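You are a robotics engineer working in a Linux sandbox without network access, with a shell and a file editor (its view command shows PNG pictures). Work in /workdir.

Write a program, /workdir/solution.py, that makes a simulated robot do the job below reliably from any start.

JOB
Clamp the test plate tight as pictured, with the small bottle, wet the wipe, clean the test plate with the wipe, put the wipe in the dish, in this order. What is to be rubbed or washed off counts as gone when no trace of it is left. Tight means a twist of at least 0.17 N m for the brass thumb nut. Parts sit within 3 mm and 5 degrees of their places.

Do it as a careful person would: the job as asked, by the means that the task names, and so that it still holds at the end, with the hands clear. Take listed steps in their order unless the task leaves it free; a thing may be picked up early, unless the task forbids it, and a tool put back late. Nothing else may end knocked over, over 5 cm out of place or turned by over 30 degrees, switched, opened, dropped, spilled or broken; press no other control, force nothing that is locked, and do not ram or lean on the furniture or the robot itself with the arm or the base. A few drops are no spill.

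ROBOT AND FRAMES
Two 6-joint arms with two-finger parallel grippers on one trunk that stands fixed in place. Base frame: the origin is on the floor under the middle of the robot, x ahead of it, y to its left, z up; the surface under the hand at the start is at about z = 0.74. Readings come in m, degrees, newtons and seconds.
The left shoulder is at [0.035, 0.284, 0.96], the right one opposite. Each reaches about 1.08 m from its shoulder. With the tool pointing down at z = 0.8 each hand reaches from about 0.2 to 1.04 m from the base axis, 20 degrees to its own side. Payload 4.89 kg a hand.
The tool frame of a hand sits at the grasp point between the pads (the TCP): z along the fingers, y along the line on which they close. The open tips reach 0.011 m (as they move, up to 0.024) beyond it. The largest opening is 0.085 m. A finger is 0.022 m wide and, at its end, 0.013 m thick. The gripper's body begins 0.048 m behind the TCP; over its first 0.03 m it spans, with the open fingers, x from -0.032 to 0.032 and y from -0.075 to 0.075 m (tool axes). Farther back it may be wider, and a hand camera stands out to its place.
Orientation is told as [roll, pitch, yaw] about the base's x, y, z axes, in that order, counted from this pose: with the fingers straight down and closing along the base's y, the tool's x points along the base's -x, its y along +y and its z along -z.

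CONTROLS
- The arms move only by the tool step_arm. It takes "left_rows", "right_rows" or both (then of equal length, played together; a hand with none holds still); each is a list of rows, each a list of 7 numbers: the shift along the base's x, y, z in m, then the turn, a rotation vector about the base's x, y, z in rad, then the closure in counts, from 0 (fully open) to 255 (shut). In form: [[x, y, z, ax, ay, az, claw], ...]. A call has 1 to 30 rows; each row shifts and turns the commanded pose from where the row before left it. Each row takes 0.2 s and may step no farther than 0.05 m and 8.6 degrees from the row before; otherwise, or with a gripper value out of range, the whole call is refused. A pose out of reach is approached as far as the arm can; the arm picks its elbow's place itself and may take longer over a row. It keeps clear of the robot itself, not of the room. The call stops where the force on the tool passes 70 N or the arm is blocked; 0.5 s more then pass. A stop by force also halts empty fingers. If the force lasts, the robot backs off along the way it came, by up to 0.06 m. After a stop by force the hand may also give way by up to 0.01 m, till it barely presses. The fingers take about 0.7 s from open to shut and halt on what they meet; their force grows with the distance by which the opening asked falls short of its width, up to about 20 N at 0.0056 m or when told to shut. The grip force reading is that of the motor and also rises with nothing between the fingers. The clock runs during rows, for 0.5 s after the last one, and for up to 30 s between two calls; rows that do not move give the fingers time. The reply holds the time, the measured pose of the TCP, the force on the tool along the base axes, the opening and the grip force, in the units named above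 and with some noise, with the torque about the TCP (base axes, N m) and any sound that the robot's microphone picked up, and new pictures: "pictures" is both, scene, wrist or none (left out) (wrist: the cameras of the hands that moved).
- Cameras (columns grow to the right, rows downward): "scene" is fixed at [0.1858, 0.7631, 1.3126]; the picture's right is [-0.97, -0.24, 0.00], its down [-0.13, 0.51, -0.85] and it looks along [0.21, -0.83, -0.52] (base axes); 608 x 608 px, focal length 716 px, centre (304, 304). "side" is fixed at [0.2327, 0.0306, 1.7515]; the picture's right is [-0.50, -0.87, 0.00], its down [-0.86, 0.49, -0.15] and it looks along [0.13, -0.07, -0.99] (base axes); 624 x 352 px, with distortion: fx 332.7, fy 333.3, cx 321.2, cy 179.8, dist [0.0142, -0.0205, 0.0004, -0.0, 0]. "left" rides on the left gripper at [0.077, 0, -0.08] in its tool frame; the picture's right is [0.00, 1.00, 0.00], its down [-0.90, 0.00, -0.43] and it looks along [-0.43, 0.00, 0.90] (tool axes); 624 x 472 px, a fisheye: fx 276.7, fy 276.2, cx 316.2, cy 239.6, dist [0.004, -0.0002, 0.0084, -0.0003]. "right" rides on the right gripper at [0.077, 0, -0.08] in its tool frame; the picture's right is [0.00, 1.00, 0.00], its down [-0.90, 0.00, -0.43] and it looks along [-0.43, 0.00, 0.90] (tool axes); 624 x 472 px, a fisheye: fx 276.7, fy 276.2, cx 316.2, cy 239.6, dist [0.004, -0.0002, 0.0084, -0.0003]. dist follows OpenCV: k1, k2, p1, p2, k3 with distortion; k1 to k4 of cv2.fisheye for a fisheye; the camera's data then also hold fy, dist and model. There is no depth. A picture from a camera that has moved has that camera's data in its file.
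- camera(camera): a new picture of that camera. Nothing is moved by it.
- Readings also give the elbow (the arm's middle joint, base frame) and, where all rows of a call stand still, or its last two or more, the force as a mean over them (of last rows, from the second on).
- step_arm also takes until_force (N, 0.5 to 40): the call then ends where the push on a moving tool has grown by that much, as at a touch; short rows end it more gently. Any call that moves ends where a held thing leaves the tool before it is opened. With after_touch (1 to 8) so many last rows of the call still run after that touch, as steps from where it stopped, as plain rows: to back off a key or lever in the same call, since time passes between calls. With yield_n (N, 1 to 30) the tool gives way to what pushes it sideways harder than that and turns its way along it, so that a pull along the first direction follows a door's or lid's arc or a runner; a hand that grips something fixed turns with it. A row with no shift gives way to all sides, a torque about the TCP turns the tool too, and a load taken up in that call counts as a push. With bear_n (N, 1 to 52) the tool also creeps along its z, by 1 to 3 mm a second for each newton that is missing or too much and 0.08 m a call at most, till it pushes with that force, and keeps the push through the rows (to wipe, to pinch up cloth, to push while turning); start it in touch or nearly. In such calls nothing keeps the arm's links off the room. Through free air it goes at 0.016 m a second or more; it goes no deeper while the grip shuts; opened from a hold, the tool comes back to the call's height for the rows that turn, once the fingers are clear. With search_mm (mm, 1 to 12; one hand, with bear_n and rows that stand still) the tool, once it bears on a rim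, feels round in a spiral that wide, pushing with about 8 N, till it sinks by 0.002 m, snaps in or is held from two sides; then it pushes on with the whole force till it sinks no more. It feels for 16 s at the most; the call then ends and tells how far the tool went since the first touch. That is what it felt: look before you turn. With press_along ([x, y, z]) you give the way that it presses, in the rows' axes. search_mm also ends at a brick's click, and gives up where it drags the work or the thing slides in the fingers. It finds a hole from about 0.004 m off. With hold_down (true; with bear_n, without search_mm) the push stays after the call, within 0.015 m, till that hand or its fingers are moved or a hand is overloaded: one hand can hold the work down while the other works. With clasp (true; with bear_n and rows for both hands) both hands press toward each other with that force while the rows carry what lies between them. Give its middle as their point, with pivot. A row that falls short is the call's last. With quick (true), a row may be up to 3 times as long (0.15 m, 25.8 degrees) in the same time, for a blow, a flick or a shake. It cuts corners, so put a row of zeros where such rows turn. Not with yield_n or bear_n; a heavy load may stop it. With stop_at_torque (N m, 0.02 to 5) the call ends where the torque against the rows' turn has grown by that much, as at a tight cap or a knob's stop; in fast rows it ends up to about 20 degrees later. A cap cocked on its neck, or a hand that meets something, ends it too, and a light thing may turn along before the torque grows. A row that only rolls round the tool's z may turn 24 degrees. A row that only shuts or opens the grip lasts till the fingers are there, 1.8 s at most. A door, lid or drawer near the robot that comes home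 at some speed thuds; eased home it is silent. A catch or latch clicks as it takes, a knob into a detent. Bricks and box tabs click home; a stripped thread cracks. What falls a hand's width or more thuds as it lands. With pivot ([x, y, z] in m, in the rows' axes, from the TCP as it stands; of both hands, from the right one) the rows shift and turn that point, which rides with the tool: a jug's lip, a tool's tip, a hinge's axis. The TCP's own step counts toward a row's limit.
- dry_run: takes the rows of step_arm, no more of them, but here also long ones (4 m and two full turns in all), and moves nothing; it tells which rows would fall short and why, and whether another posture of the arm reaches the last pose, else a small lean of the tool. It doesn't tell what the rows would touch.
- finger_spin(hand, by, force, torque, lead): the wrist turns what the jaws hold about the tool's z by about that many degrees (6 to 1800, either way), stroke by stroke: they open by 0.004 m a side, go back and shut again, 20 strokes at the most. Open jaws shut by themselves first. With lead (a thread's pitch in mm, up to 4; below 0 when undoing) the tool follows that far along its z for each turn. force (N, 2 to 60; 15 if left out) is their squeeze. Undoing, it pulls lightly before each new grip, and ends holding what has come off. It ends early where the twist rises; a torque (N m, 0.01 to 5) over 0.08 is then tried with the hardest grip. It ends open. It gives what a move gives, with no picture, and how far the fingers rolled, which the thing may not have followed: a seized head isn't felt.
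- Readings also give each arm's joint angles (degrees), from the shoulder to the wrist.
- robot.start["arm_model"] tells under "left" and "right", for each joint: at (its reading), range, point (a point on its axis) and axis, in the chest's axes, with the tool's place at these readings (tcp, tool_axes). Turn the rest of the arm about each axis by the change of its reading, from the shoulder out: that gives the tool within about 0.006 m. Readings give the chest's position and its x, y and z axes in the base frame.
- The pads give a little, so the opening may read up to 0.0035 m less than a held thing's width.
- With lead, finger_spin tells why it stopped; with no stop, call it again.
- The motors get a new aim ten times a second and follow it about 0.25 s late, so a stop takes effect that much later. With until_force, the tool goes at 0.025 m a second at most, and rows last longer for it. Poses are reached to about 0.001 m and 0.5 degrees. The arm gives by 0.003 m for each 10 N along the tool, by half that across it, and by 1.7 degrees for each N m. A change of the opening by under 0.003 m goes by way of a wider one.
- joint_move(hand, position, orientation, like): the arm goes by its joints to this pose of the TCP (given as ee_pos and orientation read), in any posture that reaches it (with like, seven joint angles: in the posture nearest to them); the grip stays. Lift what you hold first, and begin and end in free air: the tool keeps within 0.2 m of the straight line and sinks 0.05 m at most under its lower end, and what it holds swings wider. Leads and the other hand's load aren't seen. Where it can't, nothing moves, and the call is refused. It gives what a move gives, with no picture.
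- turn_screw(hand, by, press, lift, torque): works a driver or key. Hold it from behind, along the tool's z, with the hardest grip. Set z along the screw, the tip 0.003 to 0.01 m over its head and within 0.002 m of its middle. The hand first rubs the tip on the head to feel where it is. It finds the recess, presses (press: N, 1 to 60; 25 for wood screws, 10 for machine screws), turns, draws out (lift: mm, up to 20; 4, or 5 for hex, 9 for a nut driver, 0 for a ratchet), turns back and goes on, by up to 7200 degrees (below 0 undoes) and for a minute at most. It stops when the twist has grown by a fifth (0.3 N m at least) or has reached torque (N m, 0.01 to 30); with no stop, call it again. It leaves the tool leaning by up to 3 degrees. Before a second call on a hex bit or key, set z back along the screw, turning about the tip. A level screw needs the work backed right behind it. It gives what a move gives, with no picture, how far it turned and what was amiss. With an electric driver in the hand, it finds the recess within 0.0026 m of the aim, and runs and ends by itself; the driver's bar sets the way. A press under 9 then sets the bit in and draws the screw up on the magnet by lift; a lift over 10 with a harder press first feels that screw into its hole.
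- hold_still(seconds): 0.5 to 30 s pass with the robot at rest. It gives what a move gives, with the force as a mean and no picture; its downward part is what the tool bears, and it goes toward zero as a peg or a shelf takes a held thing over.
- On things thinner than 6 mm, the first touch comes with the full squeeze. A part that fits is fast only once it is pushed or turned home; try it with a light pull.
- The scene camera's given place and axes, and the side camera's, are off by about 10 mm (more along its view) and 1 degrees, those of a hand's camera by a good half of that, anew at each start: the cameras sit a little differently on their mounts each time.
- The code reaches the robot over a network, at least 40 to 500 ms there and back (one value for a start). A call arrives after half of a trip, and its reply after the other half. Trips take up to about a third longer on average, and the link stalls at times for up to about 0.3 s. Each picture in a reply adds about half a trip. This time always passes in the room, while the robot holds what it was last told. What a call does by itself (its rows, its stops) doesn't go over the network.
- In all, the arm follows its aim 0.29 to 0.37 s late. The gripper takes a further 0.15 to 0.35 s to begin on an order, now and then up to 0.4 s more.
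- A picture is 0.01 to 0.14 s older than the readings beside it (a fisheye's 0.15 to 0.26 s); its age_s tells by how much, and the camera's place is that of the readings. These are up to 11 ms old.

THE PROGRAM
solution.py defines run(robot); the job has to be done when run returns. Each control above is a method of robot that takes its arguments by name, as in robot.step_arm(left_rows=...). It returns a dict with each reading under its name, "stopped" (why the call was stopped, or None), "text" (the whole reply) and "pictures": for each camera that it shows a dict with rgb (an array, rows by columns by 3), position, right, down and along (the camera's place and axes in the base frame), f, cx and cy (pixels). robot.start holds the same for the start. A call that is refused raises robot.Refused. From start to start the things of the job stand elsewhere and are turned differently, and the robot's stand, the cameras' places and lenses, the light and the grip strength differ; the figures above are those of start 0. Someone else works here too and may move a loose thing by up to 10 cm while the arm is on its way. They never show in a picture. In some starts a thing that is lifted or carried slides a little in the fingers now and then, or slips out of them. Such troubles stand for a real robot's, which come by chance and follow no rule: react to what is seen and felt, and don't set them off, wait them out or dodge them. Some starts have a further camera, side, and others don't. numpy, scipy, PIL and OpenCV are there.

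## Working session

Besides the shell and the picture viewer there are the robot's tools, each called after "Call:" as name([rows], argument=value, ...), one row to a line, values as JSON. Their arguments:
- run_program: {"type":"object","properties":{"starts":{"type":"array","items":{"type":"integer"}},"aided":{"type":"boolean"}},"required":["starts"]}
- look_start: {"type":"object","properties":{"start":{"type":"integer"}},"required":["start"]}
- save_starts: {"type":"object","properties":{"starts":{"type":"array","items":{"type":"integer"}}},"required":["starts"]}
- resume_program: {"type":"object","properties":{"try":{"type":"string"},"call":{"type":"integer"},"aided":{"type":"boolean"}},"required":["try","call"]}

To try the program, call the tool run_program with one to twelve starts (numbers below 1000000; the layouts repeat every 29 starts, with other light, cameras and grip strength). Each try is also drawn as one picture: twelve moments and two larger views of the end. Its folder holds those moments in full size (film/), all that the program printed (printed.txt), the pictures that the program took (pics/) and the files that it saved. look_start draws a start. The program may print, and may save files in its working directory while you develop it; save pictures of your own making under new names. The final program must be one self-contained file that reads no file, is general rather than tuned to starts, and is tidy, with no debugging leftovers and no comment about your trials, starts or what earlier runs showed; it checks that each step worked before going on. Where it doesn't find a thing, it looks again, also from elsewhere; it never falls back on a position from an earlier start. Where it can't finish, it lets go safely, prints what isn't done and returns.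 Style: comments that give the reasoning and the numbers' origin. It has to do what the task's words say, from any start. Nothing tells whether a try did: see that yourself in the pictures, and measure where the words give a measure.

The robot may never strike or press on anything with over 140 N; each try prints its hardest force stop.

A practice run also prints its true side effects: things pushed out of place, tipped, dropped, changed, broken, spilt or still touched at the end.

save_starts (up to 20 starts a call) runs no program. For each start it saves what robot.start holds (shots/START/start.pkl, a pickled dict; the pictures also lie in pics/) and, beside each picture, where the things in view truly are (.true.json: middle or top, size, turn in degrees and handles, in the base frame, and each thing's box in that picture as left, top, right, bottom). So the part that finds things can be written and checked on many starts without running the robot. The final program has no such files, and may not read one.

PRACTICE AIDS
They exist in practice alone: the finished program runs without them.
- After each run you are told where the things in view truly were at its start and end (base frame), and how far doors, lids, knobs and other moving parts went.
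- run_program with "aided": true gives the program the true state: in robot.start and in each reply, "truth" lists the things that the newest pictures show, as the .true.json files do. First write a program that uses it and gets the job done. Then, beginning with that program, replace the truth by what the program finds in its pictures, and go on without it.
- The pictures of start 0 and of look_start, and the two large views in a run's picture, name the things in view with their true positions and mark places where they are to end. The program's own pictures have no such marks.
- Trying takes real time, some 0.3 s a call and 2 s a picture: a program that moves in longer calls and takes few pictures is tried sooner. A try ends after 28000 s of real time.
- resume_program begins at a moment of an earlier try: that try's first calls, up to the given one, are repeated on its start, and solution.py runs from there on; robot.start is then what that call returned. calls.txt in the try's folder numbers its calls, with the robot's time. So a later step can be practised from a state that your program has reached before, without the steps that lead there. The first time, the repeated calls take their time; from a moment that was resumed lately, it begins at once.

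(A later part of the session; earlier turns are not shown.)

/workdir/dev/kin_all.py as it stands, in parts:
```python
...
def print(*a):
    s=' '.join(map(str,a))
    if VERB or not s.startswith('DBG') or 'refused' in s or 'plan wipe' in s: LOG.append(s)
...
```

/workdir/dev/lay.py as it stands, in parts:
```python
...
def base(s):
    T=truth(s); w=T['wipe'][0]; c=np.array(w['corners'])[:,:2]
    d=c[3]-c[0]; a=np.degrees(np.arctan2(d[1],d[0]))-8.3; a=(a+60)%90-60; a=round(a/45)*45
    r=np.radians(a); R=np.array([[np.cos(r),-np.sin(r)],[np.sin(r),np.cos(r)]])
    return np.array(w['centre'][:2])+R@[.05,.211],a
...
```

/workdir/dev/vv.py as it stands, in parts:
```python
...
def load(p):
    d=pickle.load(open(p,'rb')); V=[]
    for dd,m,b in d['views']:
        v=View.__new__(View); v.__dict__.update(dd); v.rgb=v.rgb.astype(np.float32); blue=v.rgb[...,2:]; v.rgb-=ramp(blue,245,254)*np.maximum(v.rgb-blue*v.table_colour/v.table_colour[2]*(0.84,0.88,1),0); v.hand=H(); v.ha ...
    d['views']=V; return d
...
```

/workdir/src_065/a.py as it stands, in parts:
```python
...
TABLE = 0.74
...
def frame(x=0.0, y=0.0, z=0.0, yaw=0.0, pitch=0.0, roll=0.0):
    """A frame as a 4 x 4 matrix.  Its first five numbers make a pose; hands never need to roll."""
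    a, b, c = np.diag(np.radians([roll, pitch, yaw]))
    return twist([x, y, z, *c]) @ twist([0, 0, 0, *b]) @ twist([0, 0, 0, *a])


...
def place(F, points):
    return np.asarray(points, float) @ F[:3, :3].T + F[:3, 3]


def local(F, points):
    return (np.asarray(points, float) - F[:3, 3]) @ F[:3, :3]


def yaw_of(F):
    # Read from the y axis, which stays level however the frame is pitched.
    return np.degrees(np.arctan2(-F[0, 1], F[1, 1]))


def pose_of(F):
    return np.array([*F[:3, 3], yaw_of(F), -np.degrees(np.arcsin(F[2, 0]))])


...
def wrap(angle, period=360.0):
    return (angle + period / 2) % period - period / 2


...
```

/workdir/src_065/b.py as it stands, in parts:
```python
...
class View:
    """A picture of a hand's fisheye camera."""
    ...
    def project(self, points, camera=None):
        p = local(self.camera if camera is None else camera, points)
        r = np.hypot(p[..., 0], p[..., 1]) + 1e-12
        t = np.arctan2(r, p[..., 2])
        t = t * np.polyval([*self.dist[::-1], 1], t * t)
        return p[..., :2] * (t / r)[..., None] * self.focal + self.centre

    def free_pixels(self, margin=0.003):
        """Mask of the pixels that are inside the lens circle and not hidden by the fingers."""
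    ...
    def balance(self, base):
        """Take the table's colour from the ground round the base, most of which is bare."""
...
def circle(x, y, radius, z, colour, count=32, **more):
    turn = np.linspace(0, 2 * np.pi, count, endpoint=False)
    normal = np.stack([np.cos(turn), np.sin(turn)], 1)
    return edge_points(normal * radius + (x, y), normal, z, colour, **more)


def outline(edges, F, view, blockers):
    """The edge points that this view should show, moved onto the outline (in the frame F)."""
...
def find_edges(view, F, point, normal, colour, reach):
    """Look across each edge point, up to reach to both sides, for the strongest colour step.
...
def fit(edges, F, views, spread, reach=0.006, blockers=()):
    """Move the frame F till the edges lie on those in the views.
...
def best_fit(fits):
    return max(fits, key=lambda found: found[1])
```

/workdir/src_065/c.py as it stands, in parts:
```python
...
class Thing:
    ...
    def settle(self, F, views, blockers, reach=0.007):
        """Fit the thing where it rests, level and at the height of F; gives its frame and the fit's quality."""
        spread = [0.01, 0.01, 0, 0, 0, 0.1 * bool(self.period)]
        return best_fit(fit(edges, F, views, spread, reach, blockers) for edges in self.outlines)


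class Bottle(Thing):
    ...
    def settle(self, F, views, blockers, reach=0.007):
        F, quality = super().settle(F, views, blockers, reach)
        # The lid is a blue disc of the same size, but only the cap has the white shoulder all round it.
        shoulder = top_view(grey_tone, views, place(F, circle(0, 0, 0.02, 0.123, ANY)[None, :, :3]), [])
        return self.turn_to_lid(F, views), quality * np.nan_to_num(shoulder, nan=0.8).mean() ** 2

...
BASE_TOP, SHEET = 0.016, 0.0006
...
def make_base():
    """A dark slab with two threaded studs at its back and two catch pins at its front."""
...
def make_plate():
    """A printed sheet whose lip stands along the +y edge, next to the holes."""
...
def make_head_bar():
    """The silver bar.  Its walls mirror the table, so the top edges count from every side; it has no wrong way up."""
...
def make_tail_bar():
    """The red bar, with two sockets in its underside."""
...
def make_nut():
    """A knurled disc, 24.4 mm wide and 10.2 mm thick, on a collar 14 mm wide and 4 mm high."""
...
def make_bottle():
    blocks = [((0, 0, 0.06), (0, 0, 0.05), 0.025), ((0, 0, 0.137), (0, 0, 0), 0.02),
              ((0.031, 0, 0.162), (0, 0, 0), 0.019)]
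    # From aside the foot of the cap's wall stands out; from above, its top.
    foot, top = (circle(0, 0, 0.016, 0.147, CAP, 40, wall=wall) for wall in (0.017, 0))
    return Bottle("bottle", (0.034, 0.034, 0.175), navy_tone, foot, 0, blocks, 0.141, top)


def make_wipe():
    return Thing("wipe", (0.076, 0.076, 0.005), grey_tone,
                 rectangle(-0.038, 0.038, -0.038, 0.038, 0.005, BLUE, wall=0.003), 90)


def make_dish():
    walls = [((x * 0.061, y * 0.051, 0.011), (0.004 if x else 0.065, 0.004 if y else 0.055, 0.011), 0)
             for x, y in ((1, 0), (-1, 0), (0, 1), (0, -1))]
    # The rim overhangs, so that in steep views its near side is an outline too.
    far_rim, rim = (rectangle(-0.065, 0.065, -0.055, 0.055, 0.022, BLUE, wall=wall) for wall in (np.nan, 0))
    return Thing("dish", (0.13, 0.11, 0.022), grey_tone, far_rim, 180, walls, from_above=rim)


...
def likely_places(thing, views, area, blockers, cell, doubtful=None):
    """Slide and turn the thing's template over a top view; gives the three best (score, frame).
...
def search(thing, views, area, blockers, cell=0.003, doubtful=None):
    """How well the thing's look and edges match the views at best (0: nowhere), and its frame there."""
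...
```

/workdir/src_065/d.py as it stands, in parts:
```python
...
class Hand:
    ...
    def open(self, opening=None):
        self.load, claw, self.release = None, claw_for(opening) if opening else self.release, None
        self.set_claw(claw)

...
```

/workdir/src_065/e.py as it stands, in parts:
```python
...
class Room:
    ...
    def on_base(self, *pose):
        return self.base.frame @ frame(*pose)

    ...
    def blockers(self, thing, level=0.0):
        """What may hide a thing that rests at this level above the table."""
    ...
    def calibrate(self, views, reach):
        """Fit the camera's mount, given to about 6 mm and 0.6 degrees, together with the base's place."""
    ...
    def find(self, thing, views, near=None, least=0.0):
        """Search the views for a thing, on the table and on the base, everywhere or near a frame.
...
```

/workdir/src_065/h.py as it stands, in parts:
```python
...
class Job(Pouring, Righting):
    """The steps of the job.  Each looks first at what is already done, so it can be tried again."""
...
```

```bash
cd /workdir; cat > dev/rp.py <<'E'
import sys,glob,json,pickle,os
from PIL import Image
exec(''.join(open(f'/workdir/src/{f}.py').read() for f in 'abcdefgh'))
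def picture(p):
    j=json.load(open(p[:-4]+'.json')); j['rgb']=np.array(Image.open(p).convert('RGB')); return j
s_,c_=0.4329,0.9014
NOM=np.eye(4); NOM[:3,:3]=np.array([(0,1,0),(c_,0,s_),(s_,0,-c_)]).T; NOM[:3,3]=(-0.077,0,0.08)
class FH:
    def __init__(s,side): s.side=side; s.sign=1 if side=='left' else -1; s.mount,s.bias,s.tint,s.brightness,s.base,s.load=np.eye(4),np.zeros(2),None,None,None,None
def make_room():
    r=Job.__new__(Job); r.hands=[FH('right'),FH('left')]; r.hand=r.hands[0]
    r.base,r.plate,r.nuts=make_base(),make_plate(),[make_nut(),make_nut()]
    r.head_bar,r.tail_bar=make_head_bar(),make_tail_bar(); r.bottle,r.wipe,r.dish=make_bottle(),make_wipe(),make_dish()
    r.things=[r.bottle,r.tail_bar,r.plate,r.dish,r.wipe,r.head_bar,*r.nuts]; return r
def getview(r,p,opening=0.085):
    hand=r.hands['left' in p.split('/')[-1]]; v=View(picture(p),hand,None,opening); v.hand_frame=v.given@inv(NOM); v.name=p.split('/')[-1][:-4]
    if r.base.frame is not None: v.balance(r.base.frame)
    return v
def pics(d): return [p for p in sorted(glob.glob(d+'/pics/*.png')) if '/000_' not in p]
def load_run(d):
    """room with both cameras calibrated on the run's survey pictures; index of first picture after the surveys"""
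    r=make_room(); P=pics(d); cache=d+'/cal.pkl'
    if os.path.exists(cache):
        c=pickle.load(open(cache,'rb'))
        for h,x in zip(r.hands,c['h']): vars(h).update(x)
        r.base.frame=r.hands[1].base; return r,P,c['n']
    views=[getview(r,p) for p in P[:2]]
    for v in views: v.table_colour=np.percentile(v.rgb.mean(2)[v.free_pixels()>0],85)
    for score,F in likely_places(r.base,views,(frame(z=TABLE),(0.15,0.95),(-0.45,0.45)),[],0.008):
        F,q=best_fit(fit(r.base.edges,F,[v],[0.03,0.03,0.02,0,0,0.1],0.02) for v in views)
        if score>.3 and q>.6: r.base.frame=frame(*F[:2,3],TABLE,wrap(yaw_of(F),180)); break
    for v in views: v.balance(r.base.frame)
    n=2
    for h in r.hands:
        own=[]
        while h.side in P[n].split('/')[-1] and len(own)<8:
            v=getview(r,P[n]); z=v.hand_frame[2,3]-TABLE
            if (len(own)>=3 and z<0.2 and abs(z-0.1)>0.003) or (own and own[-1].hand_frame[2,3]-TABLE<.2 and z>.11): break
            own.append(v); n+=1
        r.hand=h; r.calibrate([v for v in own if v.hand_frame[2,3]>TABLE+.2],0.025); r.calibrate(own,0.002); h.bias=np.zeros(2); 
    pickle.dump(dict(n=n,h=[vars(h) for h in r.hands]),open(cache,'wb'))
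    return r,P,n
E
cat > dev/r1.py <<'E'
exec(open('/workdir/dev/rp.py').read())
d=sys.argv[1]; r,P,n=load_run(d); print(n,P[n],pose_of(r.base.frame),r.hands[1].tint)
seat=r.on_base(0,0,BASE_TOP,-90)
for p in P[n+4:]:
    v=getview(r,p); F,q=r.plate.settle(seat,[v],r.blockers(r.plate,BASE_TOP))
    r.find(r.plate,[v],seat,0); G=r.plate.frame
    m=search(r.plate,[v],(r.on_base(0,0,BASE_TOP),(-.2,.2),(-.22,.22)),[])[0]
    print(v.name,'h %.3f'%(v.hand_frame[2,3]-TABLE),'q %.2f'%q,np.round(local(seat,F[:3,3])*1000,1),'merit %.2f'%m, None if G is None else np.round(local(seat,G[:3,3])*1000,1), v.table_colour.round())
    r.plate.frame=None
E
timeout 500 python3 dev/r1.py runs/066_start521 | head -24
```

```text
DBG calibrate right q=1.00 base [ 5.67100e-01 -2.60000e-03  7.40000e-01 -4.51319e+01 -0.00000e+00] bias [0.   0.01]
DBG calibrate right q=1.00 base [ 5.67100e-01 -2.40000e-03  7.40000e-01 -4.51398e+01 -0.00000e+00] bias [ 0.02 -0.02]
DBG calibrate left q=1.00 base [ 5.66700e-01 -2.60000e-03  7.40000e-01 -4.52705e+01 -0.00000e+00] bias [-0.04  0.12]
DBG calibrate left q=1.00 base [ 5.66600e-01 -2.50000e-03  7.40000e-01 -4.52583e+01 -0.00000e+00] bias [0.01 0.13]
18 runs/066_start521/pics/048_left.png [ 5.66637384e-01 -2.51214627e-03  7.40000000e-01 -4.52582631e+01
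 -0.00000000e+00] [1.038373  1.0246687 0.9363547]
DBG find plate merit 0.41 [ 5.672000e-01 -2.500000e-03  7.560000e-01 -1.353744e+02 -0.000000e+00]
074_left h 0.147 q 0.70 [-0.4  0.4  0. ] merit 0.41 [-0.4  0.4  0. ] [203. 200. 183.]
DBG find plate merit 0.43 [ 5.673000e-01 -3.000000e-03  7.560000e-01 -1.353129e+02 -0.000000e+00]
079_left h 0.198 q 0.72 [-0.1  0.8  0. ] merit 0.43 [-0.1  0.8  0. ] [202. 200. 182.]
DBG find plate merit 0.42 [ 5.674000e-01 -2.500000e-03  7.560000e-01 -1.353905e+02 -0.000000e+00]
081_left h 0.198 q 0.74 [-0.6  0.5  0. ] merit 0.42 [-0.6  0.5  0. ] [177. 174. 159.]
DBG find plate merit 0.43 [ 5.66700e-01 -2.60000e-03  7.56000e-01 -1.35343e+02 -0.00000e+00]
083_left h 0.200 q 0.71 [-0.   0.1  0. ] merit 0.43 [-0.   0.1  0. ] [202. 200. 183.]
DBG find plate merit 0.42 [ 5.6740e-01 -2.6000e-03  7.5600e-01 -1.3534e+02 -0.0000e+00]
087_left h 0.145 q 0.72 [-0.5  0.5  0. ] merit 0.42 [-0.5  0.5  0. ] [169. 167. 152.]
DBG find plate merit 0.44 [ 5.674000e-01 -3.300000e-03  7.560000e-01 -1.354033e+02 -0.000000e+00]
091_left h 0.200 q 0.73 [-0.   1.1  0. ] merit 0.44 [-0.   1.1  0. ] [193. 190. 174.]
DBG find plate merit 0.41 [ 5.670000e-01 -2.600000e-03  7.560000e-01 -1.352982e+02 -0.000000e+00]
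093_left h 0.201 q 0.71 [-0.2  0.3  0. ] merit 0.41 [-0.2  0.3  0. ] [194. 192. 175.]
DBG find plate merit 0.43 [ 5.666000e-01 -3.000000e-03  7.560000e-01 -1.353271e+02 -0.000000e+00]
095_left h 0.199 q 0.71 [0.4 0.4 0. ] merit 0.43 [0.4 0.4 0. ] [210. 207. 189.]
DBG find plate merit 0.42 [ 5.6700e-01 -2.6000e-03  7.5600e-01 -1.3528e+02 -0.0000e+00]
099_left h 0.143 q 0.71 [-0.2  0.3  0. ] merit 0.42 [-0.2  0.3  0. ] [211. 208. 190.]
```

```bash
cd /workdir; cat > dev/r2.py <<'E'
exec(open('/workdir/dev/rp.py').read())
print=lambda *a,**k: None if str(a[0]).startswith('DBG') else __builtins__.print(*a,**k)
def draw(v,F,edges,blockers,scale=3):
    pt,n,c=outline(edges,F,v,blockers); pix,ac,clear=find_edges(v,F,pt,n,c,0.0007); pr=v.project(place(F,pt)); miss=((pr-pix)*ac).sum(1)
    x0,y0=(pr.min(0)-15).astype(int).clip(0); x1,y1=(pr.max(0)+15).astype(int)
    im=cv2.resize(v.rgb[y0:y1,x0:x1].clip(0,255).astype(np.uint8),None,fx=scale,fy=scale,interpolation=cv2.INTER_CUBIC)
    for p,cl,m in zip(pr,clear,miss):
        cv2.circle(im,tuple(((p-(x0,y0)+.5)*scale).astype(int)),2,(0,160,0) if cl and abs(m)<1.5 else (255,0,0) if not cl else (255,160,0),-1)
    return im
if __name__=='__main__':
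    r,P,n=load_run(sys.argv[1]); seat=r.on_base(0,0,BASE_TOP,-90)
    v=getview(r,[p for p in P if sys.argv[2] in p][0]); F,q=r.plate.settle(seat,[v],[]); print(q)
    Image.fromarray(draw(v,F,r.plate.edges,[])).save('/workdir/pics/m.png')
    raw=picture([p for p in P if sys.argv[2] in p][0])['rgb']
    for u,w in ((0,-0.06),(0.09,0),(-0.09,0),(0,0.06),(-0.07,-0.02),(0.08,0.03),(0.11,0),(0,-0.085)):
        px=v.project(place(F,[u,w,0])).astype(int); print((u,w),raw[px[1],px[0]],(v.rgb[px[1],px[0]]/v.table_colour).round(2))
E
python3 dev/r2.py runs/066_start521 074_
```

```text
0.7046351304297396
(0, -0.06) [235 245 249] [1.15 1.21 1.36]
(0.09, 0) [235 248 251] [1.15 1.22 1.37]
(-0.09, 0) [222 235 236] [1.09 1.17 1.29]
(0, 0.06) [192 204 204] [0.95 1.02 1.12]
(-0.07, -0.02) [ 97 176 227] [0.48 0.88 1.24]
(0.08, 0.03) [ 64 159 241] [0.32 0.79 1.32]
(0.11, 0) [105 120 121] [0.52 0.6  0.66]
(0, -0.085) [108 123 125] [0.53 0.61 0.68]
```

View /workdir/pics/m.png

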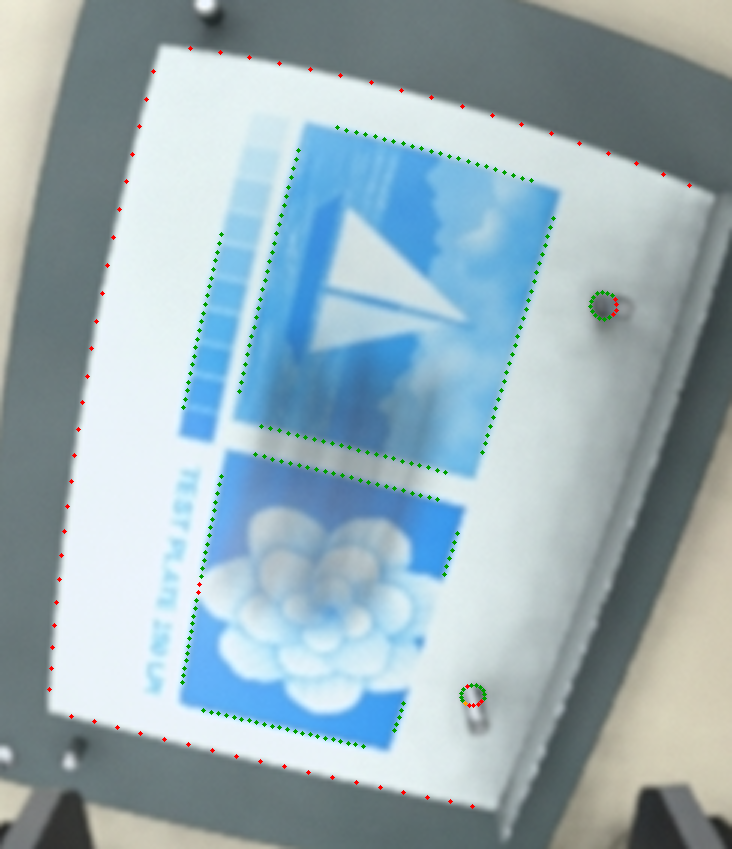

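```bash
cd /workdir; grep -n "DBG" src/*.py | cut -c1-190; cat runs/06[0-4]*/dbg.txt runs/05[5-9]*/dbg.txt | grep -o "DBG check.*" | head -30
```

```text
src/d.py:198:            print("DBG gather", self.opening, self.grip)
src/e.py:141:                print("DBG refused", hand.side, [(leg[0].round(2).tolist(), known[key(hand, leg)]) for leg in legs])
src/e.py:239:        print(f"DBG calibrate {self.hand.side} q={quality:.2f} base {pose_of(F).round(4)} bias {(self.hand.bias * 1e3).round(2)}")
src/e.py:271:        print(f"DBG find {thing.name} merit {merit:.2f}", None if thing.frame is None else pose_of(thing.frame).round(4))
src/e.py:321:        DBG_views(part, near, views, self)
src/e.py:326:        print(f"DBG examine {part.name} {posture} q={_:.2f}", None if F is None else (pose_of(F).round(4), np.degrees(np.arccos(min(1, F[2, 2]))).round(1)))
src/e.py:335:            print(f"DBG place {thing.name} {score:.2f} {pose_of(F).round(3)}")
src/e.py:363:        print(f"DBG check {thing.name} q={quality:.2f} moved {(local(before, F[:3, 3]) * 1e3).round(1)} {wrap(yaw_of(F) - yaw_of(before)):.2f}")
src/f.py:60:                print(f"DBG plan {thing.name} {self.hand.side} pick {legs[0][1].round(3)} put {legs[1][0].round(3)} open {choice[1]:.3f}")
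src/f.py:104:                print(f"DBG hold {thing.name} q={quality:.2f} reach {reach} {(hand.hold[:3, 3] * 1e3).round(1)} {pose_of(hand.hold)[3:].round(2)} roll {np.degrees(hand.hold[2, 1
src/f.py:106:        print(f"DBG hold {thing.name} q={quality:.2f} FAILED")
src/f.py:121:            print(f"DBG line up {(miss * 1e3).round(1)} {wrap(yaw_of(hand.frame) - pose[3]):.2f}")
src/f.py:145:                print(f"DBG push on from {sunk * 1e3:.1f}")
src/f.py:148:            print(f"DBG thread {thing.name} try {attempt} touched {touched} sunk {sunk * 1e3:.1f} at {(local(target, place(hand.frame @ hand.hold, anchor)) * 1e3).round(2)} yaw 
src/f.py:199:        print(f"DBG press height {height * 1e3:.1f} F {hand.reply[hand.side + '_ft_force']}")
src/g.py:54:            print("DBG squeeze", hand.claw, hand.grip, self.strength)
src/g.py:71:            print("DBG squeeze", hand.claw, hand.grip, self.strength)
src/g.py:100:        print(f"DBG plan bottle {self.hand.side}", *[leg[0].round(3) for leg in legs])
src/g.py:106:        print(f"DBG grasp {hand.claw} {hand.opening} {hand.grip}")
src/g.py:122:        print(f"DBG cap {inside:.2f} {beside:.2f}")
src/g.py:172:        print("DBG cover", grey_tone(self.wipe_colours(self.last_view())).mean(), len(self.wipe_colours(self.last_view())))
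src/g.py:184:        print("DBG shades from above", self.hand.side, np.percentile(shades, [10, 25, 50, 75, 90]).round(2))
src/h.py:38:            print(f"DBG wedge {depth:.4f}")
src/h.py:61:            print("DBG drag", hand.reply[hand.side + "_ft_force"], hand.pose.round(4))
src/h.py:158:        print(f"DBG nut q={quality:.2f} {(local(stud, F[:3, 3]) * 1e3).round(2)}")
src/h.py:202:            print("DBG spin", hand.reply["stopped"], hand.reply.get("fingers rolled"), hand.reply.get("strokes"), hand.pose.round(4), hand.grip)
src/h.py:236:            DBG_save(rgb, ground, seen, patches)
src/h.py:246:                print("DBG wipe", local(self.base.frame, wipe.frame[:3, 3]).round(4), [int(p.sum() * 0.04) for p in patches])
src/h.py:293:        print("DBG tips", round((hand.frame[2, 3] - tip_depth(hand.opening) - TABLE) * 1e3, 1), round((hand.frame[2, 3] - (wipe.frame @ grip)[2, 3]) * 1e3, 1))
src/h.py:297:        print("DBG gathered", hand.opening, hand.grip)
src/h.py:301:        print("DBG pinch", hand.opening, hand.grip)
src/h.py:346:        print("DBG smear", np.percentile(dark[seen & ~rim], [50, 90, 99]).round(3), seen.mean())
DBG check plate q=0.04 moved [-0.4 -2.9  0. ] -1.96
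DBG check plate q=0.11 moved [ 4.3 -2.6  0. ] -1.27
DBG check plate q=0.98 moved [-0.2 -0.1  0. ] -0.02
DBG check plate q=0.98 moved [-0.2  0.3  0. ] 0.03
DBG check plate q=0.95 moved [-0.6  0.1  0. ] -0.11
DBG check silver bar q=0.98 moved [ 0.2 -0.6  0. ] -0.07
DBG check silver bar q=0.74 moved [0.6 0.2 0. ] -0.00
DBG check silver bar q=0.98 moved [-0.4 -0.5  0. ] -0.10
DBG check nut q=0.66 moved [-0.4  0.   0. ] 0.00
DBG check nut q=0.97 moved [ 0.  -0.1  0. ] 0.00
DBG check nut q=0.80 moved [-0.8 -0.2  0. ] 0.00
DBG check nut q=0.97 moved [0.5 0.  0. ] 0.00
DBG check nut q=0.67 moved [ 0.4 -0.6  0. ] 0.00
DBG check nut q=0.70 moved [0.1 2.4 0. ] 0.00
DBG check nut q=0.77 moved [0.8 0.2 0. ] 0.00
DBG check nut q=0.87 moved [0.1 0.2 0. ] 0.00
DBG check red bar q=0.95 moved [-0.8  0.4  0. ] -0.07
DBG check red bar q=0.95 moved [-0.2  0.4  0. ] 0.04
DBG check red bar q=0.95 moved [-0.1  0.   0. ] -0.04
DBG check wipe q=0.97 moved [0.8 0.3 0. ] -0.03
DBG check bottle q=0.81 moved [-1.1  0.8  0. ] -4.00
DBG check wipe q=0.97 moved [-0.1 -0.1  0. ] -0.03
DBG check bottle q=0.87 moved [ 2.6 -0.9  0. ] 0.00
DBG check wipe q=0.97 moved [-0.2 -0.   0. ] -0.05
DBG check wipe q=0.97 moved [ 0.4 -0.1  0. ] 0.06
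DBG check wipe q=0.97 moved [0.4 0.1 0. ] 0.09
DBG check dish q=0.95 moved [-0.1 -0.1  0. ] -0.24
DBG check dish q=0.62 moved [ 0.8 -1.2  0. ] 0.18
DBG check dish q=0.93 moved [-1.1  1.4  0. ] -0.15
DBG check plate q=0.24 moved [3.  5.2 0. ] 3.11
```

```bash
cd /workdir; sed -n 1262,1458p solution.py
```

```text
# ---------------------------------------------------------------- picking up and fitting parts

def grip_pose(thing, grip):
    """The hand's pose for a grip.  It doesn't roll with a thing that leans, but its fingertips are in their place."""
    pose, tips = pose_of(thing.frame @ grip), [0, 0, -0.02]
    pose[:3] += place(thing.frame @ grip, tips) - place(frame(*pose), tips)
    return pose


def leaning(grip, pitch):
    """A grip from above, turned about the closing line with the fingertips' lower corner at the same height."""
    turn = np.radians(pitch)
    return frame(z=0.011 * abs(np.sin(turn)) - tip_depth(0) * (1 - np.cos(turn))) @ grip @ frame(pitch=pitch)


def cramped(room):
    """The cost of little clearance: 1 where things touch, 0 from 10 mm on."""
    return 1 - ramp(room, 0, 0.01)


class Handling(Room):
    """Picking things up, measuring them in the hand and setting them down."""

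    def __init__(self, robot):
        super().__init__(robot)
        self.strength = 0.0  # the hardest grip, as read on the parts

    def plan(self, thing, grips, endings):
        """Choose a hand, a grip and an ending for a thing; the bottle is moved if it is in the way.

        A grip is a cost, the hand's frame in the thing's frame and the width there; endings(grip)
        gives a cost, a leg and a note for each way to finish.  Gives the grip, the opening, the
        leg and the note.
        """
        self.locate(thing, self.bottle)
        for left_out in ([thing], [thing, self.bottle], [thing]):
            around, tall, options, rooms = self.blocks(*left_out), self.tall_blocks(*left_out)[1:], [], {}
            bottle = [] if self.bottle in left_out else self.bottle.blocks()
            for (cost, grip, width), slack in itertools.product(grips, (0.012, 0.006)):
                opening = min(width + slack, 0.085)
                pick, balls = grip_pose(thing, grip), gripper_balls(opening)
                room = self.room_at([pick], balls, around)
                # Fingers may brush a low thing, but the bottle tips and its lid swings at a touch.
                fits = room > -0.002 and self.room_at([pick], balls, bottle) > 0.004 + 0.01 * self.whim
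                for more, leg, note in endings(grip) if fits else []:
                    key = np.round(leg, 3).tobytes()
                    if key not in rooms:
                        rooms[key] = self.room_at(leg, balls, tall)
                    if rooms[key] > 0.003:
                        total = cost + more + 2 * cramped(room) + cramped(rooms[key] / 2) + 0.4 * (slack < 0.01)
                        options += [(total + hand.arm.strain(pick) + hand.arm.strain(leg[0]), hand,
                                     [[raised(pick, 0.12), pick], leg], (grip, opening, leg, note))
                                    for hand in self.hands]
            legs, choice = self.choose(options, left_out)
            if legs and self.bottle in left_out:
                self.shift_bottle(np.concatenate([swept(leg, gripper_balls(choice[1])) for leg in legs]))
            elif legs:
                return choice
            elif self.bottle in left_out:
                break
        raise Trouble(f"no way to take the {thing.name}")

    def approach(self, thing, grip, opening):
        """Come down to 35 mm over a grip, and look twice on the way: someone may have moved the thing."""
        self.travel(raised(grip_pose(thing, grip), 0.12), claw=claw_for(opening), look=True)
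        self.check(thing, self.last_view())
        self.check(thing, self.look(raised(grip_pose(thing, grip), 0.035)))

    def grasp(self, thing, grip):
        """From over a grip, go down by touch, shut the fingers and lift the thing a little."""
        hand, pose = self.hand, grip_pose(thing, grip)
        hand.move(raised(pose, 0.026))
        if hand.lower(0.026, force=4, pace=0.003) and hand.pose[2] > pose[2] + 0.0015:
            thing.lose(thing.frame)
            raise Trouble(f"the fingers met something beside the {thing.name}")
        hand.close([255])
        if (thing in (self.head_bar, self.tail_bar) and abs(hand.opening - thing.size[1]) > 0.0018
                or thing in self.nuts and hand.opening < 0.008):
            thing.lose(thing.frame)
            raise Trouble(f"the {thing.name} doesn't lie as it seemed")
        self.strength = max(self.strength, hand.grip)
        thing.frame = frame(*pose) @ inv(grip)  # the pads have squared it up
        hand.take(thing)
        hand.lift(0.022, pace=0.01, look=True)

    def pick(self, thing, grip, opening):
        self.approach(thing, grip, opening)
        self.grasp(thing, grip)
        self.measure_hold()

    def measure_hold(self):
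        """Fit the held thing in the last picture.  Between flat pads it can slide and swing, but hardly turn."""
        hand, view = self.hand, self.last_view()
        thing, F = hand.load, hand.frame @ hand.hold
        # One picture can't tell how far off a small round thing is, so its height is taken as known.
        spread = [0.01, 0.002, 0.004, 0.01, 0.1, 0.02] if thing.period else [0.003, 0.003]
        for reach in (0.003, 0.008, 0.016):
            fitted, quality = fit(thing.edges, F, [view], spread, reach)
            if quality > 0.5:
                hand.hold = inv(hand.frame) @ fitted
                return
        raise Trouble(f"the {thing.name} is not in the fingers as it should be")

    def pose_for(self, F, anchor=(0, 0, 0)):
        """The hand's pose that brings what it holds to the frame F, exactly so at the anchor point."""
        pose = pose_of(F @ inv(self.hand.hold))
        pose[:3] += place(F, anchor) - place(frame(*pose) @ self.hand.hold, anchor)
        return pose

    def line_up(self, pose):
        """Go to a pose and see that it is met within 0.6 mm and 0.15 degrees, which is 0.3 mm at a bar's end."""
        hand = self.hand
        for _ in range(8):
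            hand.move(pose + [0, 0, 0.006, 2, 0], pose)
            miss = hand.frame[:2, 3] - pose[:2]
            if np.hypot(*miss) > 0.0006:
                # That is more than chance: most of it will be the same at the next landing.
                hand.aim[:2, 3] += 0.6 * (hand.frame - hand.aim)[:2, 3]
            elif not hand.load.period or abs(wrap(yaw_of(hand.frame) - pose[3])) < 0.15:
                break

    def thread(self, target, anchor, entry, depth, enough):
        """Lower the held part over its studs, whose tops are entry m above the target frame.

        It is on once it has sunk enough (m) below their tops; it goes depth (m) below them at most.
        The holes have about 0.5 mm of play, so a miss is followed by tries in a widening spiral.
        """
        hand, thing = self.hand, self.hand.load
        self.travel(self.pose_for(target @ frame(z=entry + 0.006), anchor), pace=0.025, look=True)
        for attempt in range(16):
            self.measure_hold()
            radius, angle = 0.00025 * np.sqrt(attempt) * bool(thing.period), 2.4 * attempt
            aside = frame(radius * np.cos(angle), radius * np.sin(angle), entry + 0.004)
            self.line_up(self.pose_for(target @ aside, anchor))
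            hand.lower(0.004 + depth)
            sunk = target[2, 3] + entry - place(hand.frame @ hand.hold, anchor)[2]
            if 0.002 < sunk < enough:
                # It has entered and only rubs on the studs.
                hand.lower(depth - sunk, force=6)
                sunk = target[2, 3] + entry - place(hand.frame @ hand.hold, anchor)[2]
            if sunk > enough:
                return
            if not thing.period:
                # An early touch tells what a picture can't: the nut has slid down in the fingers.
                hand.hold[2, 3] += sunk
            hand.lift(0.006 + max(sunk, 0), look=True)
        raise Trouble(f"the {thing.name} doesn't go on")

    def let_go(self, F, opening=None):
        """Open the fingers and draw them back; F is where the thing should now be."""
        hand, thing = self.hand, self.hand.load
        thing.frame = F
        hand.open(opening)
        hand.move(hand.backed(0.08 if thing is self.bottle else 0.04), pace=0.012)

    def set_down(self, F, opening=None):
        """Set the held thing down by touch, as it may have slid in the fingers."""
        self.travel(raised(self.pose_for(F), 0.015))
        self.hand.lower(0.04, force=2, pace=0.002)
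        self.let_go(F, opening)

    def recover(self):
        """After a trouble: put back what is held, and get the hand up and clear."""
        hand, thing = self.hand, self.hand.load
        hand.forget_aim()
        if thing:
            self.set_down(thing.frame)
            thing.lose(thing.frame)
        elif hand.pose[2] < TABLE + 0.15:
            if hand.release is not None:
                hand.open()
            if hand.arm.follow([hand.pose, hand.backed(0.08)], hand.joints, []) is not None:
                with contextlib.suppress(Trouble):
                    hand.move(hand.backed(0.08), pace=0.02)
        hand.release = None

    def press(self, F, force):
        """Press on a spot with the shut fingertips; gives the height at which it holds, counted from F."""
        poses = [pose_of(F @ frame(z=tip_depth(0), yaw=yaw)) for yaw in range(0, 360, 90)]
        rooms = [self.room_at([pose], gripper_balls(0.02), self.tall_blocks()[1:]) for pose in poses]
        legs, _ = self.choose([(abs(wrap(pose[3] - hand.pose[3])) / 720 + cramped(room / 2), hand, [[pose]], None)
                               for pose, room in zip(poses, rooms) for hand in self.hands if room > 0.003])
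        if legs is None:
            raise Trouble("no room to press")
        hand = self.hand
        self.travel(raised(legs[0][0], 0.02), claw=255)
        hand.lower(0.03, force=2)
        hand.lower(0.02, force=force)
        hand.lift(0.001)
        height = hand.frame[2, 3] - tip_depth(0) - F[2, 3]
        hand.lift(0.04)
        return height


# ---------------------------------------------------------------- parts that have rolled over
```

```bash
cd /workdir; cat > dev/r3.py <<'E'
import re,glob,collections,numpy as np
Q=collections.defaultdict(list)
for f in sorted(glob.glob('/workdir/runs/0[4-6]*/dbg.txt')):
    if int(f.split('/')[-2][:3])<44: continue
    L=open(f).read().split('\n'); last=''
    for l in L:
        m=re.search(r'DBG (thread|press|plan|hold) ?(plate|silver bar|red bar|nut|wipe|bottle)?',l)
        if m: last=m.group(1)
        m=re.search(r'DBG check (.*) q=(\S+) moved \[([^\]]*)\]',l)
        if m:
            mv=np.hypot(*[float(x) for x in m.group(3).split()][:2]); 
            Q[m.group(1)+(' confirm' if last in('thread','press') and m.group(1) in('plate','silver bar','red bar') else '')].append((float(m.group(2)),mv,f.split('/')[-2]))
        m=re.search(r'DBG hold (.*) q=(\S+)',l)
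        if m: Q['hold '+m.group(1)].append((float(m.group(2)),0,f.split('/')[-2]))
        m=re.search(r'DBG calibrate \w+ q=(\S+)',l)
        if m: Q['cal'].append((float(m.group(1)),0,f.split('/')[-2]))
        m=re.search(r'DBG nut q=(\S+)',l)
        if m: Q['seenut'].append((float(m.group(1)),0,f.split('/')[-2]))
for k,v in sorted(Q.items()):
    q=np.array([x[0] for x in v]); print(k,len(q),np.histogram(q,np.arange(0,1.11,.1))[0], 'moved95 %.1f'%np.percentile([x[1] for x in v if x[0]>.5],97))
print(sorted(Q['plate confirm'])[:25])
print(sorted(Q['silver bar confirm'])[:12])
E
python3 dev/r3.py
```

```text
bottle 176 [  0   0   0   0   0   1   1   5  49 120   0] moved95 3.1
cal 400 [  0   0   0   0   0   0   0   1   7 207 185] moved95 0.0
dish 170 [ 11   2   0   1  11  12   9   7  16 101   0] moved95 1.8
hold nut 305 [  9   0   0   2   3   7  11   1  29 243   0] moved95 0.0
hold plate 221 [  0   0   1   0   0   0   0   0   5 215   0] moved95 0.0
hold red bar 272 [  0   0   0   0   0   0   0   2   4 266   0] moved95 0.0
hold silver bar 229 [  0   0   0   0   0   0   6  33 181   9   0] moved95 0.0
nut 413 [ 19   0   0   7  14  10  84  33  32 214   0] moved95 1.2
plate 306 [ 17  43  10   8   3   0   0   0   1 224   0] moved95 0.8
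plate confirm 86 [ 0  0  0  0  0  0  0  1  1 84  0] moved95 0.9
red bar 173 [  4   0   0   0   6   5   0   1   1 156   0] moved95 1.5
red bar confirm 59 [ 0  0  0  0  1  2  1  1  1 53  0] moved95 0.9
seenut 325 [  4   3   0   0   0   0   0   2  11 305   0] moved95 0.0
silver bar 223 [  6   0   8   2   0   1  13  14  33 146   0] moved95 1.1
silver bar confirm 76 [ 0  0  0  0  0  0  6  7 18 45  0] moved95 1.4
wipe 247 [  1   0   0   0   1   0   0   1   3 241   0] moved95 0.8
[(0.79, np.float64(0.7615773105863908), '058_start1'), (0.84, np.float64(0.9219544457292886), '060_start93'), (0.93, np.float64(0.9486832980505138), '063_start1'), (0.94, np.float64(0.2), '057_start75'), (0.94, np.float64(0.4242640687119285), '053_start45'), (0.94, np.float64(0.447213595499958), '058_start6'), (0.94, np.float64(0.447213595499958), '060_start91'), (0.94, np.float64(0.447213595499958), '061_start35'), (0.94, np.float64(0.5385164807134504), '053_start50'), (0.94, np.float64(0.565685424949238), '057_start66'), (0.94, np.float64(0.6324555320336759), '050_start14'), (0.94, np.float64(0.7071067811865476), '064_start1'), (0.94, np.float64(0.7280109889280518), '063_start27'), (0.94, np.float64(0.9219544457292886), '053_start53'), (0.95, np.float64(0.1), '057_start76'), (0.95, np.float64(0.1), '059_start19'), (0.95, np.float64(0.1414213562373095), '053_start36'), (0.95, np.float64(0.2), '047_start16'), (0.95, np.float64(0.223606797749979), '047_start5'), (0.95, np.float64(0.3605551275463989), '059_start1'), (0.95, np.float64(0.3605551275463989), '060_start112'), (0.95, np.float64(0.4242640687119285), '047_start7'), (0.95, np.float64(0.4242640687119285), '057_start68'), (0.95, np.float64(0.5), '057_start77'), (0.95, np.float64(0.5), '064_start14')]
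[(0.61, np.float64(0.6708203932499369), '047_start16'), (0.61, np.float64(1.1704699910719627), '050_start16'), (0.63, np.float64(0.7810249675906654), '064_start12'), (0.67, np.float64(0.5385164807134504), '060_start115'), (0.7, np.float64(0.41231056256176607), '057_start64'), (0.7, np.float64(0.9486832980505138), '047_start2'), (0.71, np.float64(0.7071067811865476), '060_start91'), (0.71, np.float64(0.8062257748298549), '059_start8'), (0.71, np.float64(1.1704699910719627), '053_start36'), (0.72, np.float64(0.1414213562373095), '057_start75'), (0.75, np.float64(0.7615773105863908), '060_start98'), (0.78, np.float64(1.4422205101855956), '064_start6')]
```

```bash
cd /workdir; cat dev/wrap.py; grep -B2 -A6 "check red bar q=0.[45]" runs/05[3-9]*/dbg.txt runs/06*/dbg.txt | grep -E "check|find|Trouble" | cut -c1-170 | head -50; nproc
```

```text
# ======== practice wrapper (not part of the final program)
_run = run
def run(robot):
    import pickle, builtins, time, traceback, sys
    np.set_printoptions(suppress=True)
    class Spy:
        Refused = robot.Refused
        def __init__(s): s.start = robot.start; s.n = 0; s.t = 0; s.pics = 0; s.truth = []
        def __getattr__(s, name):
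            def call(**k):
                s.n += 1; o = getattr(robot, name)(**k); s.t = o.get('time', s.t)
                if o.get('pictures'): s.pics += len(o['pictures']); s.truth = o.get('truth', [])
                if o.get('heard'): print('DBG heard', o['heard'])
                if o.get('stopped') and 'as much as' not in o['stopped'] and name == 'step_arm': print('DBG stopped', o['stopped'])
                return o
            return call
    spy = Spy(); globals()['SPY'] = spy; out = builtins.print; log = open('dbg.txt', 'w')
    def show(*a):
        out(f'[{spy.n} p{spy.pics} {spy.t:.0f}s]', *a, file=log, flush=True)
        if not str(a[0]).startswith('DBG'): out(f'[{spy.n} {spy.t:.0f}s]', *a)
    globals()['print'] = show
    fits = []; real_fit = fit
    def spy_fit(edges, F, views, spread, reach=0.006, blockers=()):
        r = real_fit(edges, F, views, spread, reach, blockers)
        if len(views) == 1:
            v = views[0]; d = {k: x for k, x in v.__dict__.items() if k not in ('hand', 'rgb')}
            fits.append(dict(by=sys._getframe(1).f_code.co_name, call=spy.n, pic=spy.pics, edges=edges, F=F, view=d, mount=v.hand.mount, bias=v.hand.bias, side=v.hand.side,
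                             spread=spread, reach=reach, blockers=blockers, out=r, truth=spy.truth))
        return r
    globals()['fit'] = spy_fit
    def DBG_save(rgb, ground, seen, patches):
        m = np.zeros(rgb.shape[:2], np.uint8)
        for p in patches: m[p] = 1
        im = np.clip(rgb * 150, 0, 255).astype(np.uint8); im[(m - cv2.erode(m, np.ones((3, 3), np.uint8))) > 0] = (255, 0, 255)
        cv2.imwrite(f'patch_{spy.n}.png', np.hstack([im, np.clip(abs(rgb - ground) * 1000, 0, 255).astype(np.uint8) * seen[..., None]])[..., ::-1])
    globals()['DBG_save'] = DBG_save
    def DBG_views(thing, near, views, job):
        V = [({k: (x.astype(np.uint8) if k == 'rgb' else x) for k, x in v.__dict__.items() if k != 'hand'}, v.hand.mount, v.hand.bias) for v in views]
        pickle.dump(dict(name=thing.name, near=near, views=V, frames=[t.frame for t in job.things], base=job.base.frame, truth=spy.truth), open(f'views_{spy.n}.pkl', 'wb'))
    globals()['DBG_views'] = DBG_views
    t0 = time.process_time()
    try: _run(spy)
    except Exception: out(traceback.format_exc())
    pickle.dump(fits, open('fits.pkl', 'wb'))
    print('DBG cpu', round(time.process_time() - t0))
runs/059_start19/dbg.txt:[170 p55 447s] DBG check red bar q=0.50 moved [-0.9  0.9 -0. ] 0.01
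runs/059_start19/dbg.txt-[170 p55 447s] DBG find red bar merit 0.55 None
runs/059_start19/dbg.txt-[170 p55 447s] Trouble: the red bar is not where it was
runs/059_start6/dbg.txt:[160 p61 442s] DBG check red bar q=0.48 moved [ 1.3 -0.6 -0. ] -0.03
runs/059_start6/dbg.txt-[160 p61 442s] DBG find red bar merit 0.55 None
runs/059_start6/dbg.txt-[160 p61 442s] Trouble: the red bar is not where it was
runs/059_start6/dbg.txt-[167 p64 460s] DBG find red bar merit 0.45 [ 0.3892 -0.0501  0.756  89.9463 -0.    ]
runs/059_start8/dbg.txt:[176 p55 434s] DBG check red bar q=0.50 moved [-0.4  0.5  0. ] 0.08
runs/060_start104/dbg.txt:[165 p50 794s] DBG check red bar q=0.50 moved [-0.3 -2.6 -0. ] 0.01
runs/060_start104/dbg.txt-[165 p50 794s] DBG find red bar merit 0.55 None
runs/060_start104/dbg.txt-[165 p50 794s] Trouble: the red bar is not where it was
runs/060_start104/dbg.txt-[174 p53 823s] DBG find red bar merit 0.28 [ 0.5444  0.3081  0.74   89.6782 -0.    ]
runs/060_start104/dbg.txt:[177 p54 856s] DBG check red bar q=0.48 moved [ 1.5 -2.6  0. ] -0.40
runs/060_start104/dbg.txt-[177 p54 856s] DBG find red bar merit 0.55 None
runs/060_start104/dbg.txt-[177 p54 856s] Trouble: the red bar is not where it was
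runs/060_start104/dbg.txt-[185 p57 875s] DBG find red bar merit 0.24 [ 0.5463  0.3074  0.74   89.6327 -0.    ]
runs/060_start104/dbg.txt:[188 p58 906s] DBG check red bar q=0.50 moved [ 0.2 -0.3  0. ] 0.02
runs/060_start104/dbg.txt-[188 p58 906s] DBG find red bar merit 0.55 None
runs/060_start104/dbg.txt-[188 p58 906s] Trouble: the red bar is not where it was
runs/060_start104/dbg.txt-[195 p61 926s] DBG find red bar merit 0.43 [ 0.5452  0.3081  0.74   89.9715 -0.    ]
runs/060_start104/dbg.txt:[198 p62 959s] DBG check red bar q=0.47 moved [-0.4  2.5  0. ] 0.04
runs/060_start104/dbg.txt-[198 p62 959s] DBG find red bar merit 0.55 None
runs/060_start104/dbg.txt-[198 p62 959s] Trouble: the red bar is not where it was
runs/060_start104/dbg.txt-[207 p65 990s] DBG find red bar merit 0.41 [ 0.5446  0.3085  0.74   89.8174 -0.    ]
runs/060_start104/dbg.txt:[209 p66 1017s] DBG check red bar q=0.48 moved [-0.1  0.5  0. ] -0.15
runs/060_start104/dbg.txt-[209 p66 1017s] DBG find red bar merit 0.55 None
runs/060_start104/dbg.txt-[209 p66 1017s] Trouble: the red bar is not where it was
runs/060_start104/dbg.txt-[216 p69 1035s] DBG find red bar merit 0.28 [ 0.5461  0.308   0.74   89.2827 -0.    ]
runs/060_start104/dbg.txt:[218 p70 1060s] DBG check red bar q=0.48 moved [-0.6  1.9  0. ] 0.34
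runs/060_start104/dbg.txt-[218 p70 1060s] DBG find red bar merit 0.55 None
runs/060_start104/dbg.txt-[218 p70 1060s] Trouble: the red bar is not where it was
runs/060_start104/dbg.txt-[226 p73 1083s] DBG find red bar merit 0.32 [ 0.5455  0.3081  0.74   89.6163 -0.    ]
runs/060_start104/dbg.txt:[229 p74 1114s] DBG check red bar q=0.48 moved [0.7 0.1 0. ] -0.69
runs/060_start104/dbg.txt-[229 p74 1114s] DBG find red bar merit 0.55 None
runs/060_start104/dbg.txt-[229 p74 1114s] Trouble: the red bar is not where it was
runs/060_start104/dbg.txt-[236 p77 1137s] DBG find red bar merit 0.28 [ 0.5449  0.3082  0.74   89.7791 -0.    ]
runs/060_start104/dbg.txt:[239 p78 1166s] DBG check red bar q=0.48 moved [-1.3 -1.4  0. ] 0.26
runs/060_start104/dbg.txt-[239 p78 1166s] DBG find red bar merit 0.55 None
runs/060_start104/dbg.txt-[239 p78 1166s] Trouble: the red bar is not where it was
runs/060_start104/dbg.txt-[248 p81 1193s] DBG find red bar merit 0.39 [ 0.546   0.3081  0.74   89.8402 -0.    ]
runs/060_start104/dbg.txt:[251 p82 1224s] DBG check red bar q=0.52 moved [ 0.4 -0.4 -0. ] -0.42
runs/060_start104/dbg.txt:[252 p83 1227s] DBG check red bar q=0.50 moved [0.2 0.1 0. ] 0.41
runs/060_start104/dbg.txt-[252 p83 1227s] DBG find red bar merit 0.55 None
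runs/060_start104/dbg.txt-[252 p83 1227s] Trouble: the red bar is not where it was
runs/063_start1/dbg.txt:[378 p117 850s] DBG check red bar q=0.57 moved [ 0.  -0.4  0. ] -0.03
2
```

```bash
cd /workdir; cat > dev/r4.py <<'E'
import glob,numpy as np,cv2
from PIL import Image
seen={}
for d in sorted(glob.glob('/workdir/runs/0*_start*'))+sorted(glob.glob('/workdir/shots/*')):
    s=d.split('start')[-1] if 'runs' in d else d.split('/')[-1]
    for side in ('left','right'):
        p=d+f'/pics/000_{side}.png'
        if (s,side) in seen or not glob.glob(p) or 'resum' in d: continue
        a=np.array(Image.open(p).convert('RGB')).astype(np.float32); g=a.mean(2)
        c=g[40:330,120:500]
        g1=np.hypot(cv2.Sobel(c,-1,1,0),cv2.Sobel(c,-1,0,1)); b=cv2.GaussianBlur(c,(0,0),1.5); g2=np.hypot(cv2.Sobel(b,-1,1,0),cv2.Sobel(b,-1,0,1))
        sharp=np.percentile(g1,99)/np.percentile(g2,99)
        noise=np.median(abs(c-cv2.GaussianBlur(c,(0,0),1.5)))*1.48
        A=a[40:330,120:500].reshape(-1,3); br=np.percentile(A.mean(1),75); m=abs(A.mean(1)-br)<10; t=np.median(A[m],0)
        seen[s,side]=(sharp,noise,br,*(t/t.mean()),(A.max(1)>250).mean())
V=np.array(list(seen.values())); np.set_printoptions(precision=3,suppress=True)
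print(len(V)); print(np.percentile(V,[0,2,10,50,90,98,100],axis=0))
for k in [('521','left'),('521','right'),('1','left'),('93','left'),('502','left')]: print(k,np.array(seen[k]))
o=sorted(seen,key=lambda k:seen[k][0]); print('blurry',o[:14]); o=sorted(seen,key=lambda k:-seen[k][6]); print('clipped',o[:14]);o=sorted(seen,key=lambda k:seen[k][2]); print('dark',o[:14]);o=sorted(seen,key=lambda k:-seen[k][1]); print('noisy',o[:14])
E
python3 dev/r4.py
```

```text
152
[[  1.456   0.965 111.333   0.993   0.992   0.79    0.   ]
 [  1.51    0.992 121.007   1.018   1.002   0.82    0.   ]
 [  1.566   1.048 140.567   1.041   1.006   0.852   0.   ]
 [  1.775   1.166 165.833   1.086   1.018   0.897   0.002]
 [  2.002   1.401 190.233   1.127   1.029   0.948   0.03 ]
 [  2.099   1.449 210.473   1.154   1.036   0.968   0.096]
 [  2.157   1.637 226.667   1.204   1.042   0.993   0.425]]
('521', 'left') [  1.456   1.016 188.667   0.993   1.014   0.993   0.007]
('521', 'right') [  1.836   1.276 175.333   1.061   1.015   0.924   0.   ]
('1', 'left') [  1.754   1.049 189.333   1.097   1.028   0.875   0.021]Traceback (most recent call last):
  File "/workdir/dev/r4.py", line 18, in <module>
    for k in [('521','left'),('521','right'),('1','left'),('93','left'),('502','left')]: print(k,np.array(seen[k]))
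                                                                                                          ~~~~^^^
KeyError: ('93', 'left')
```

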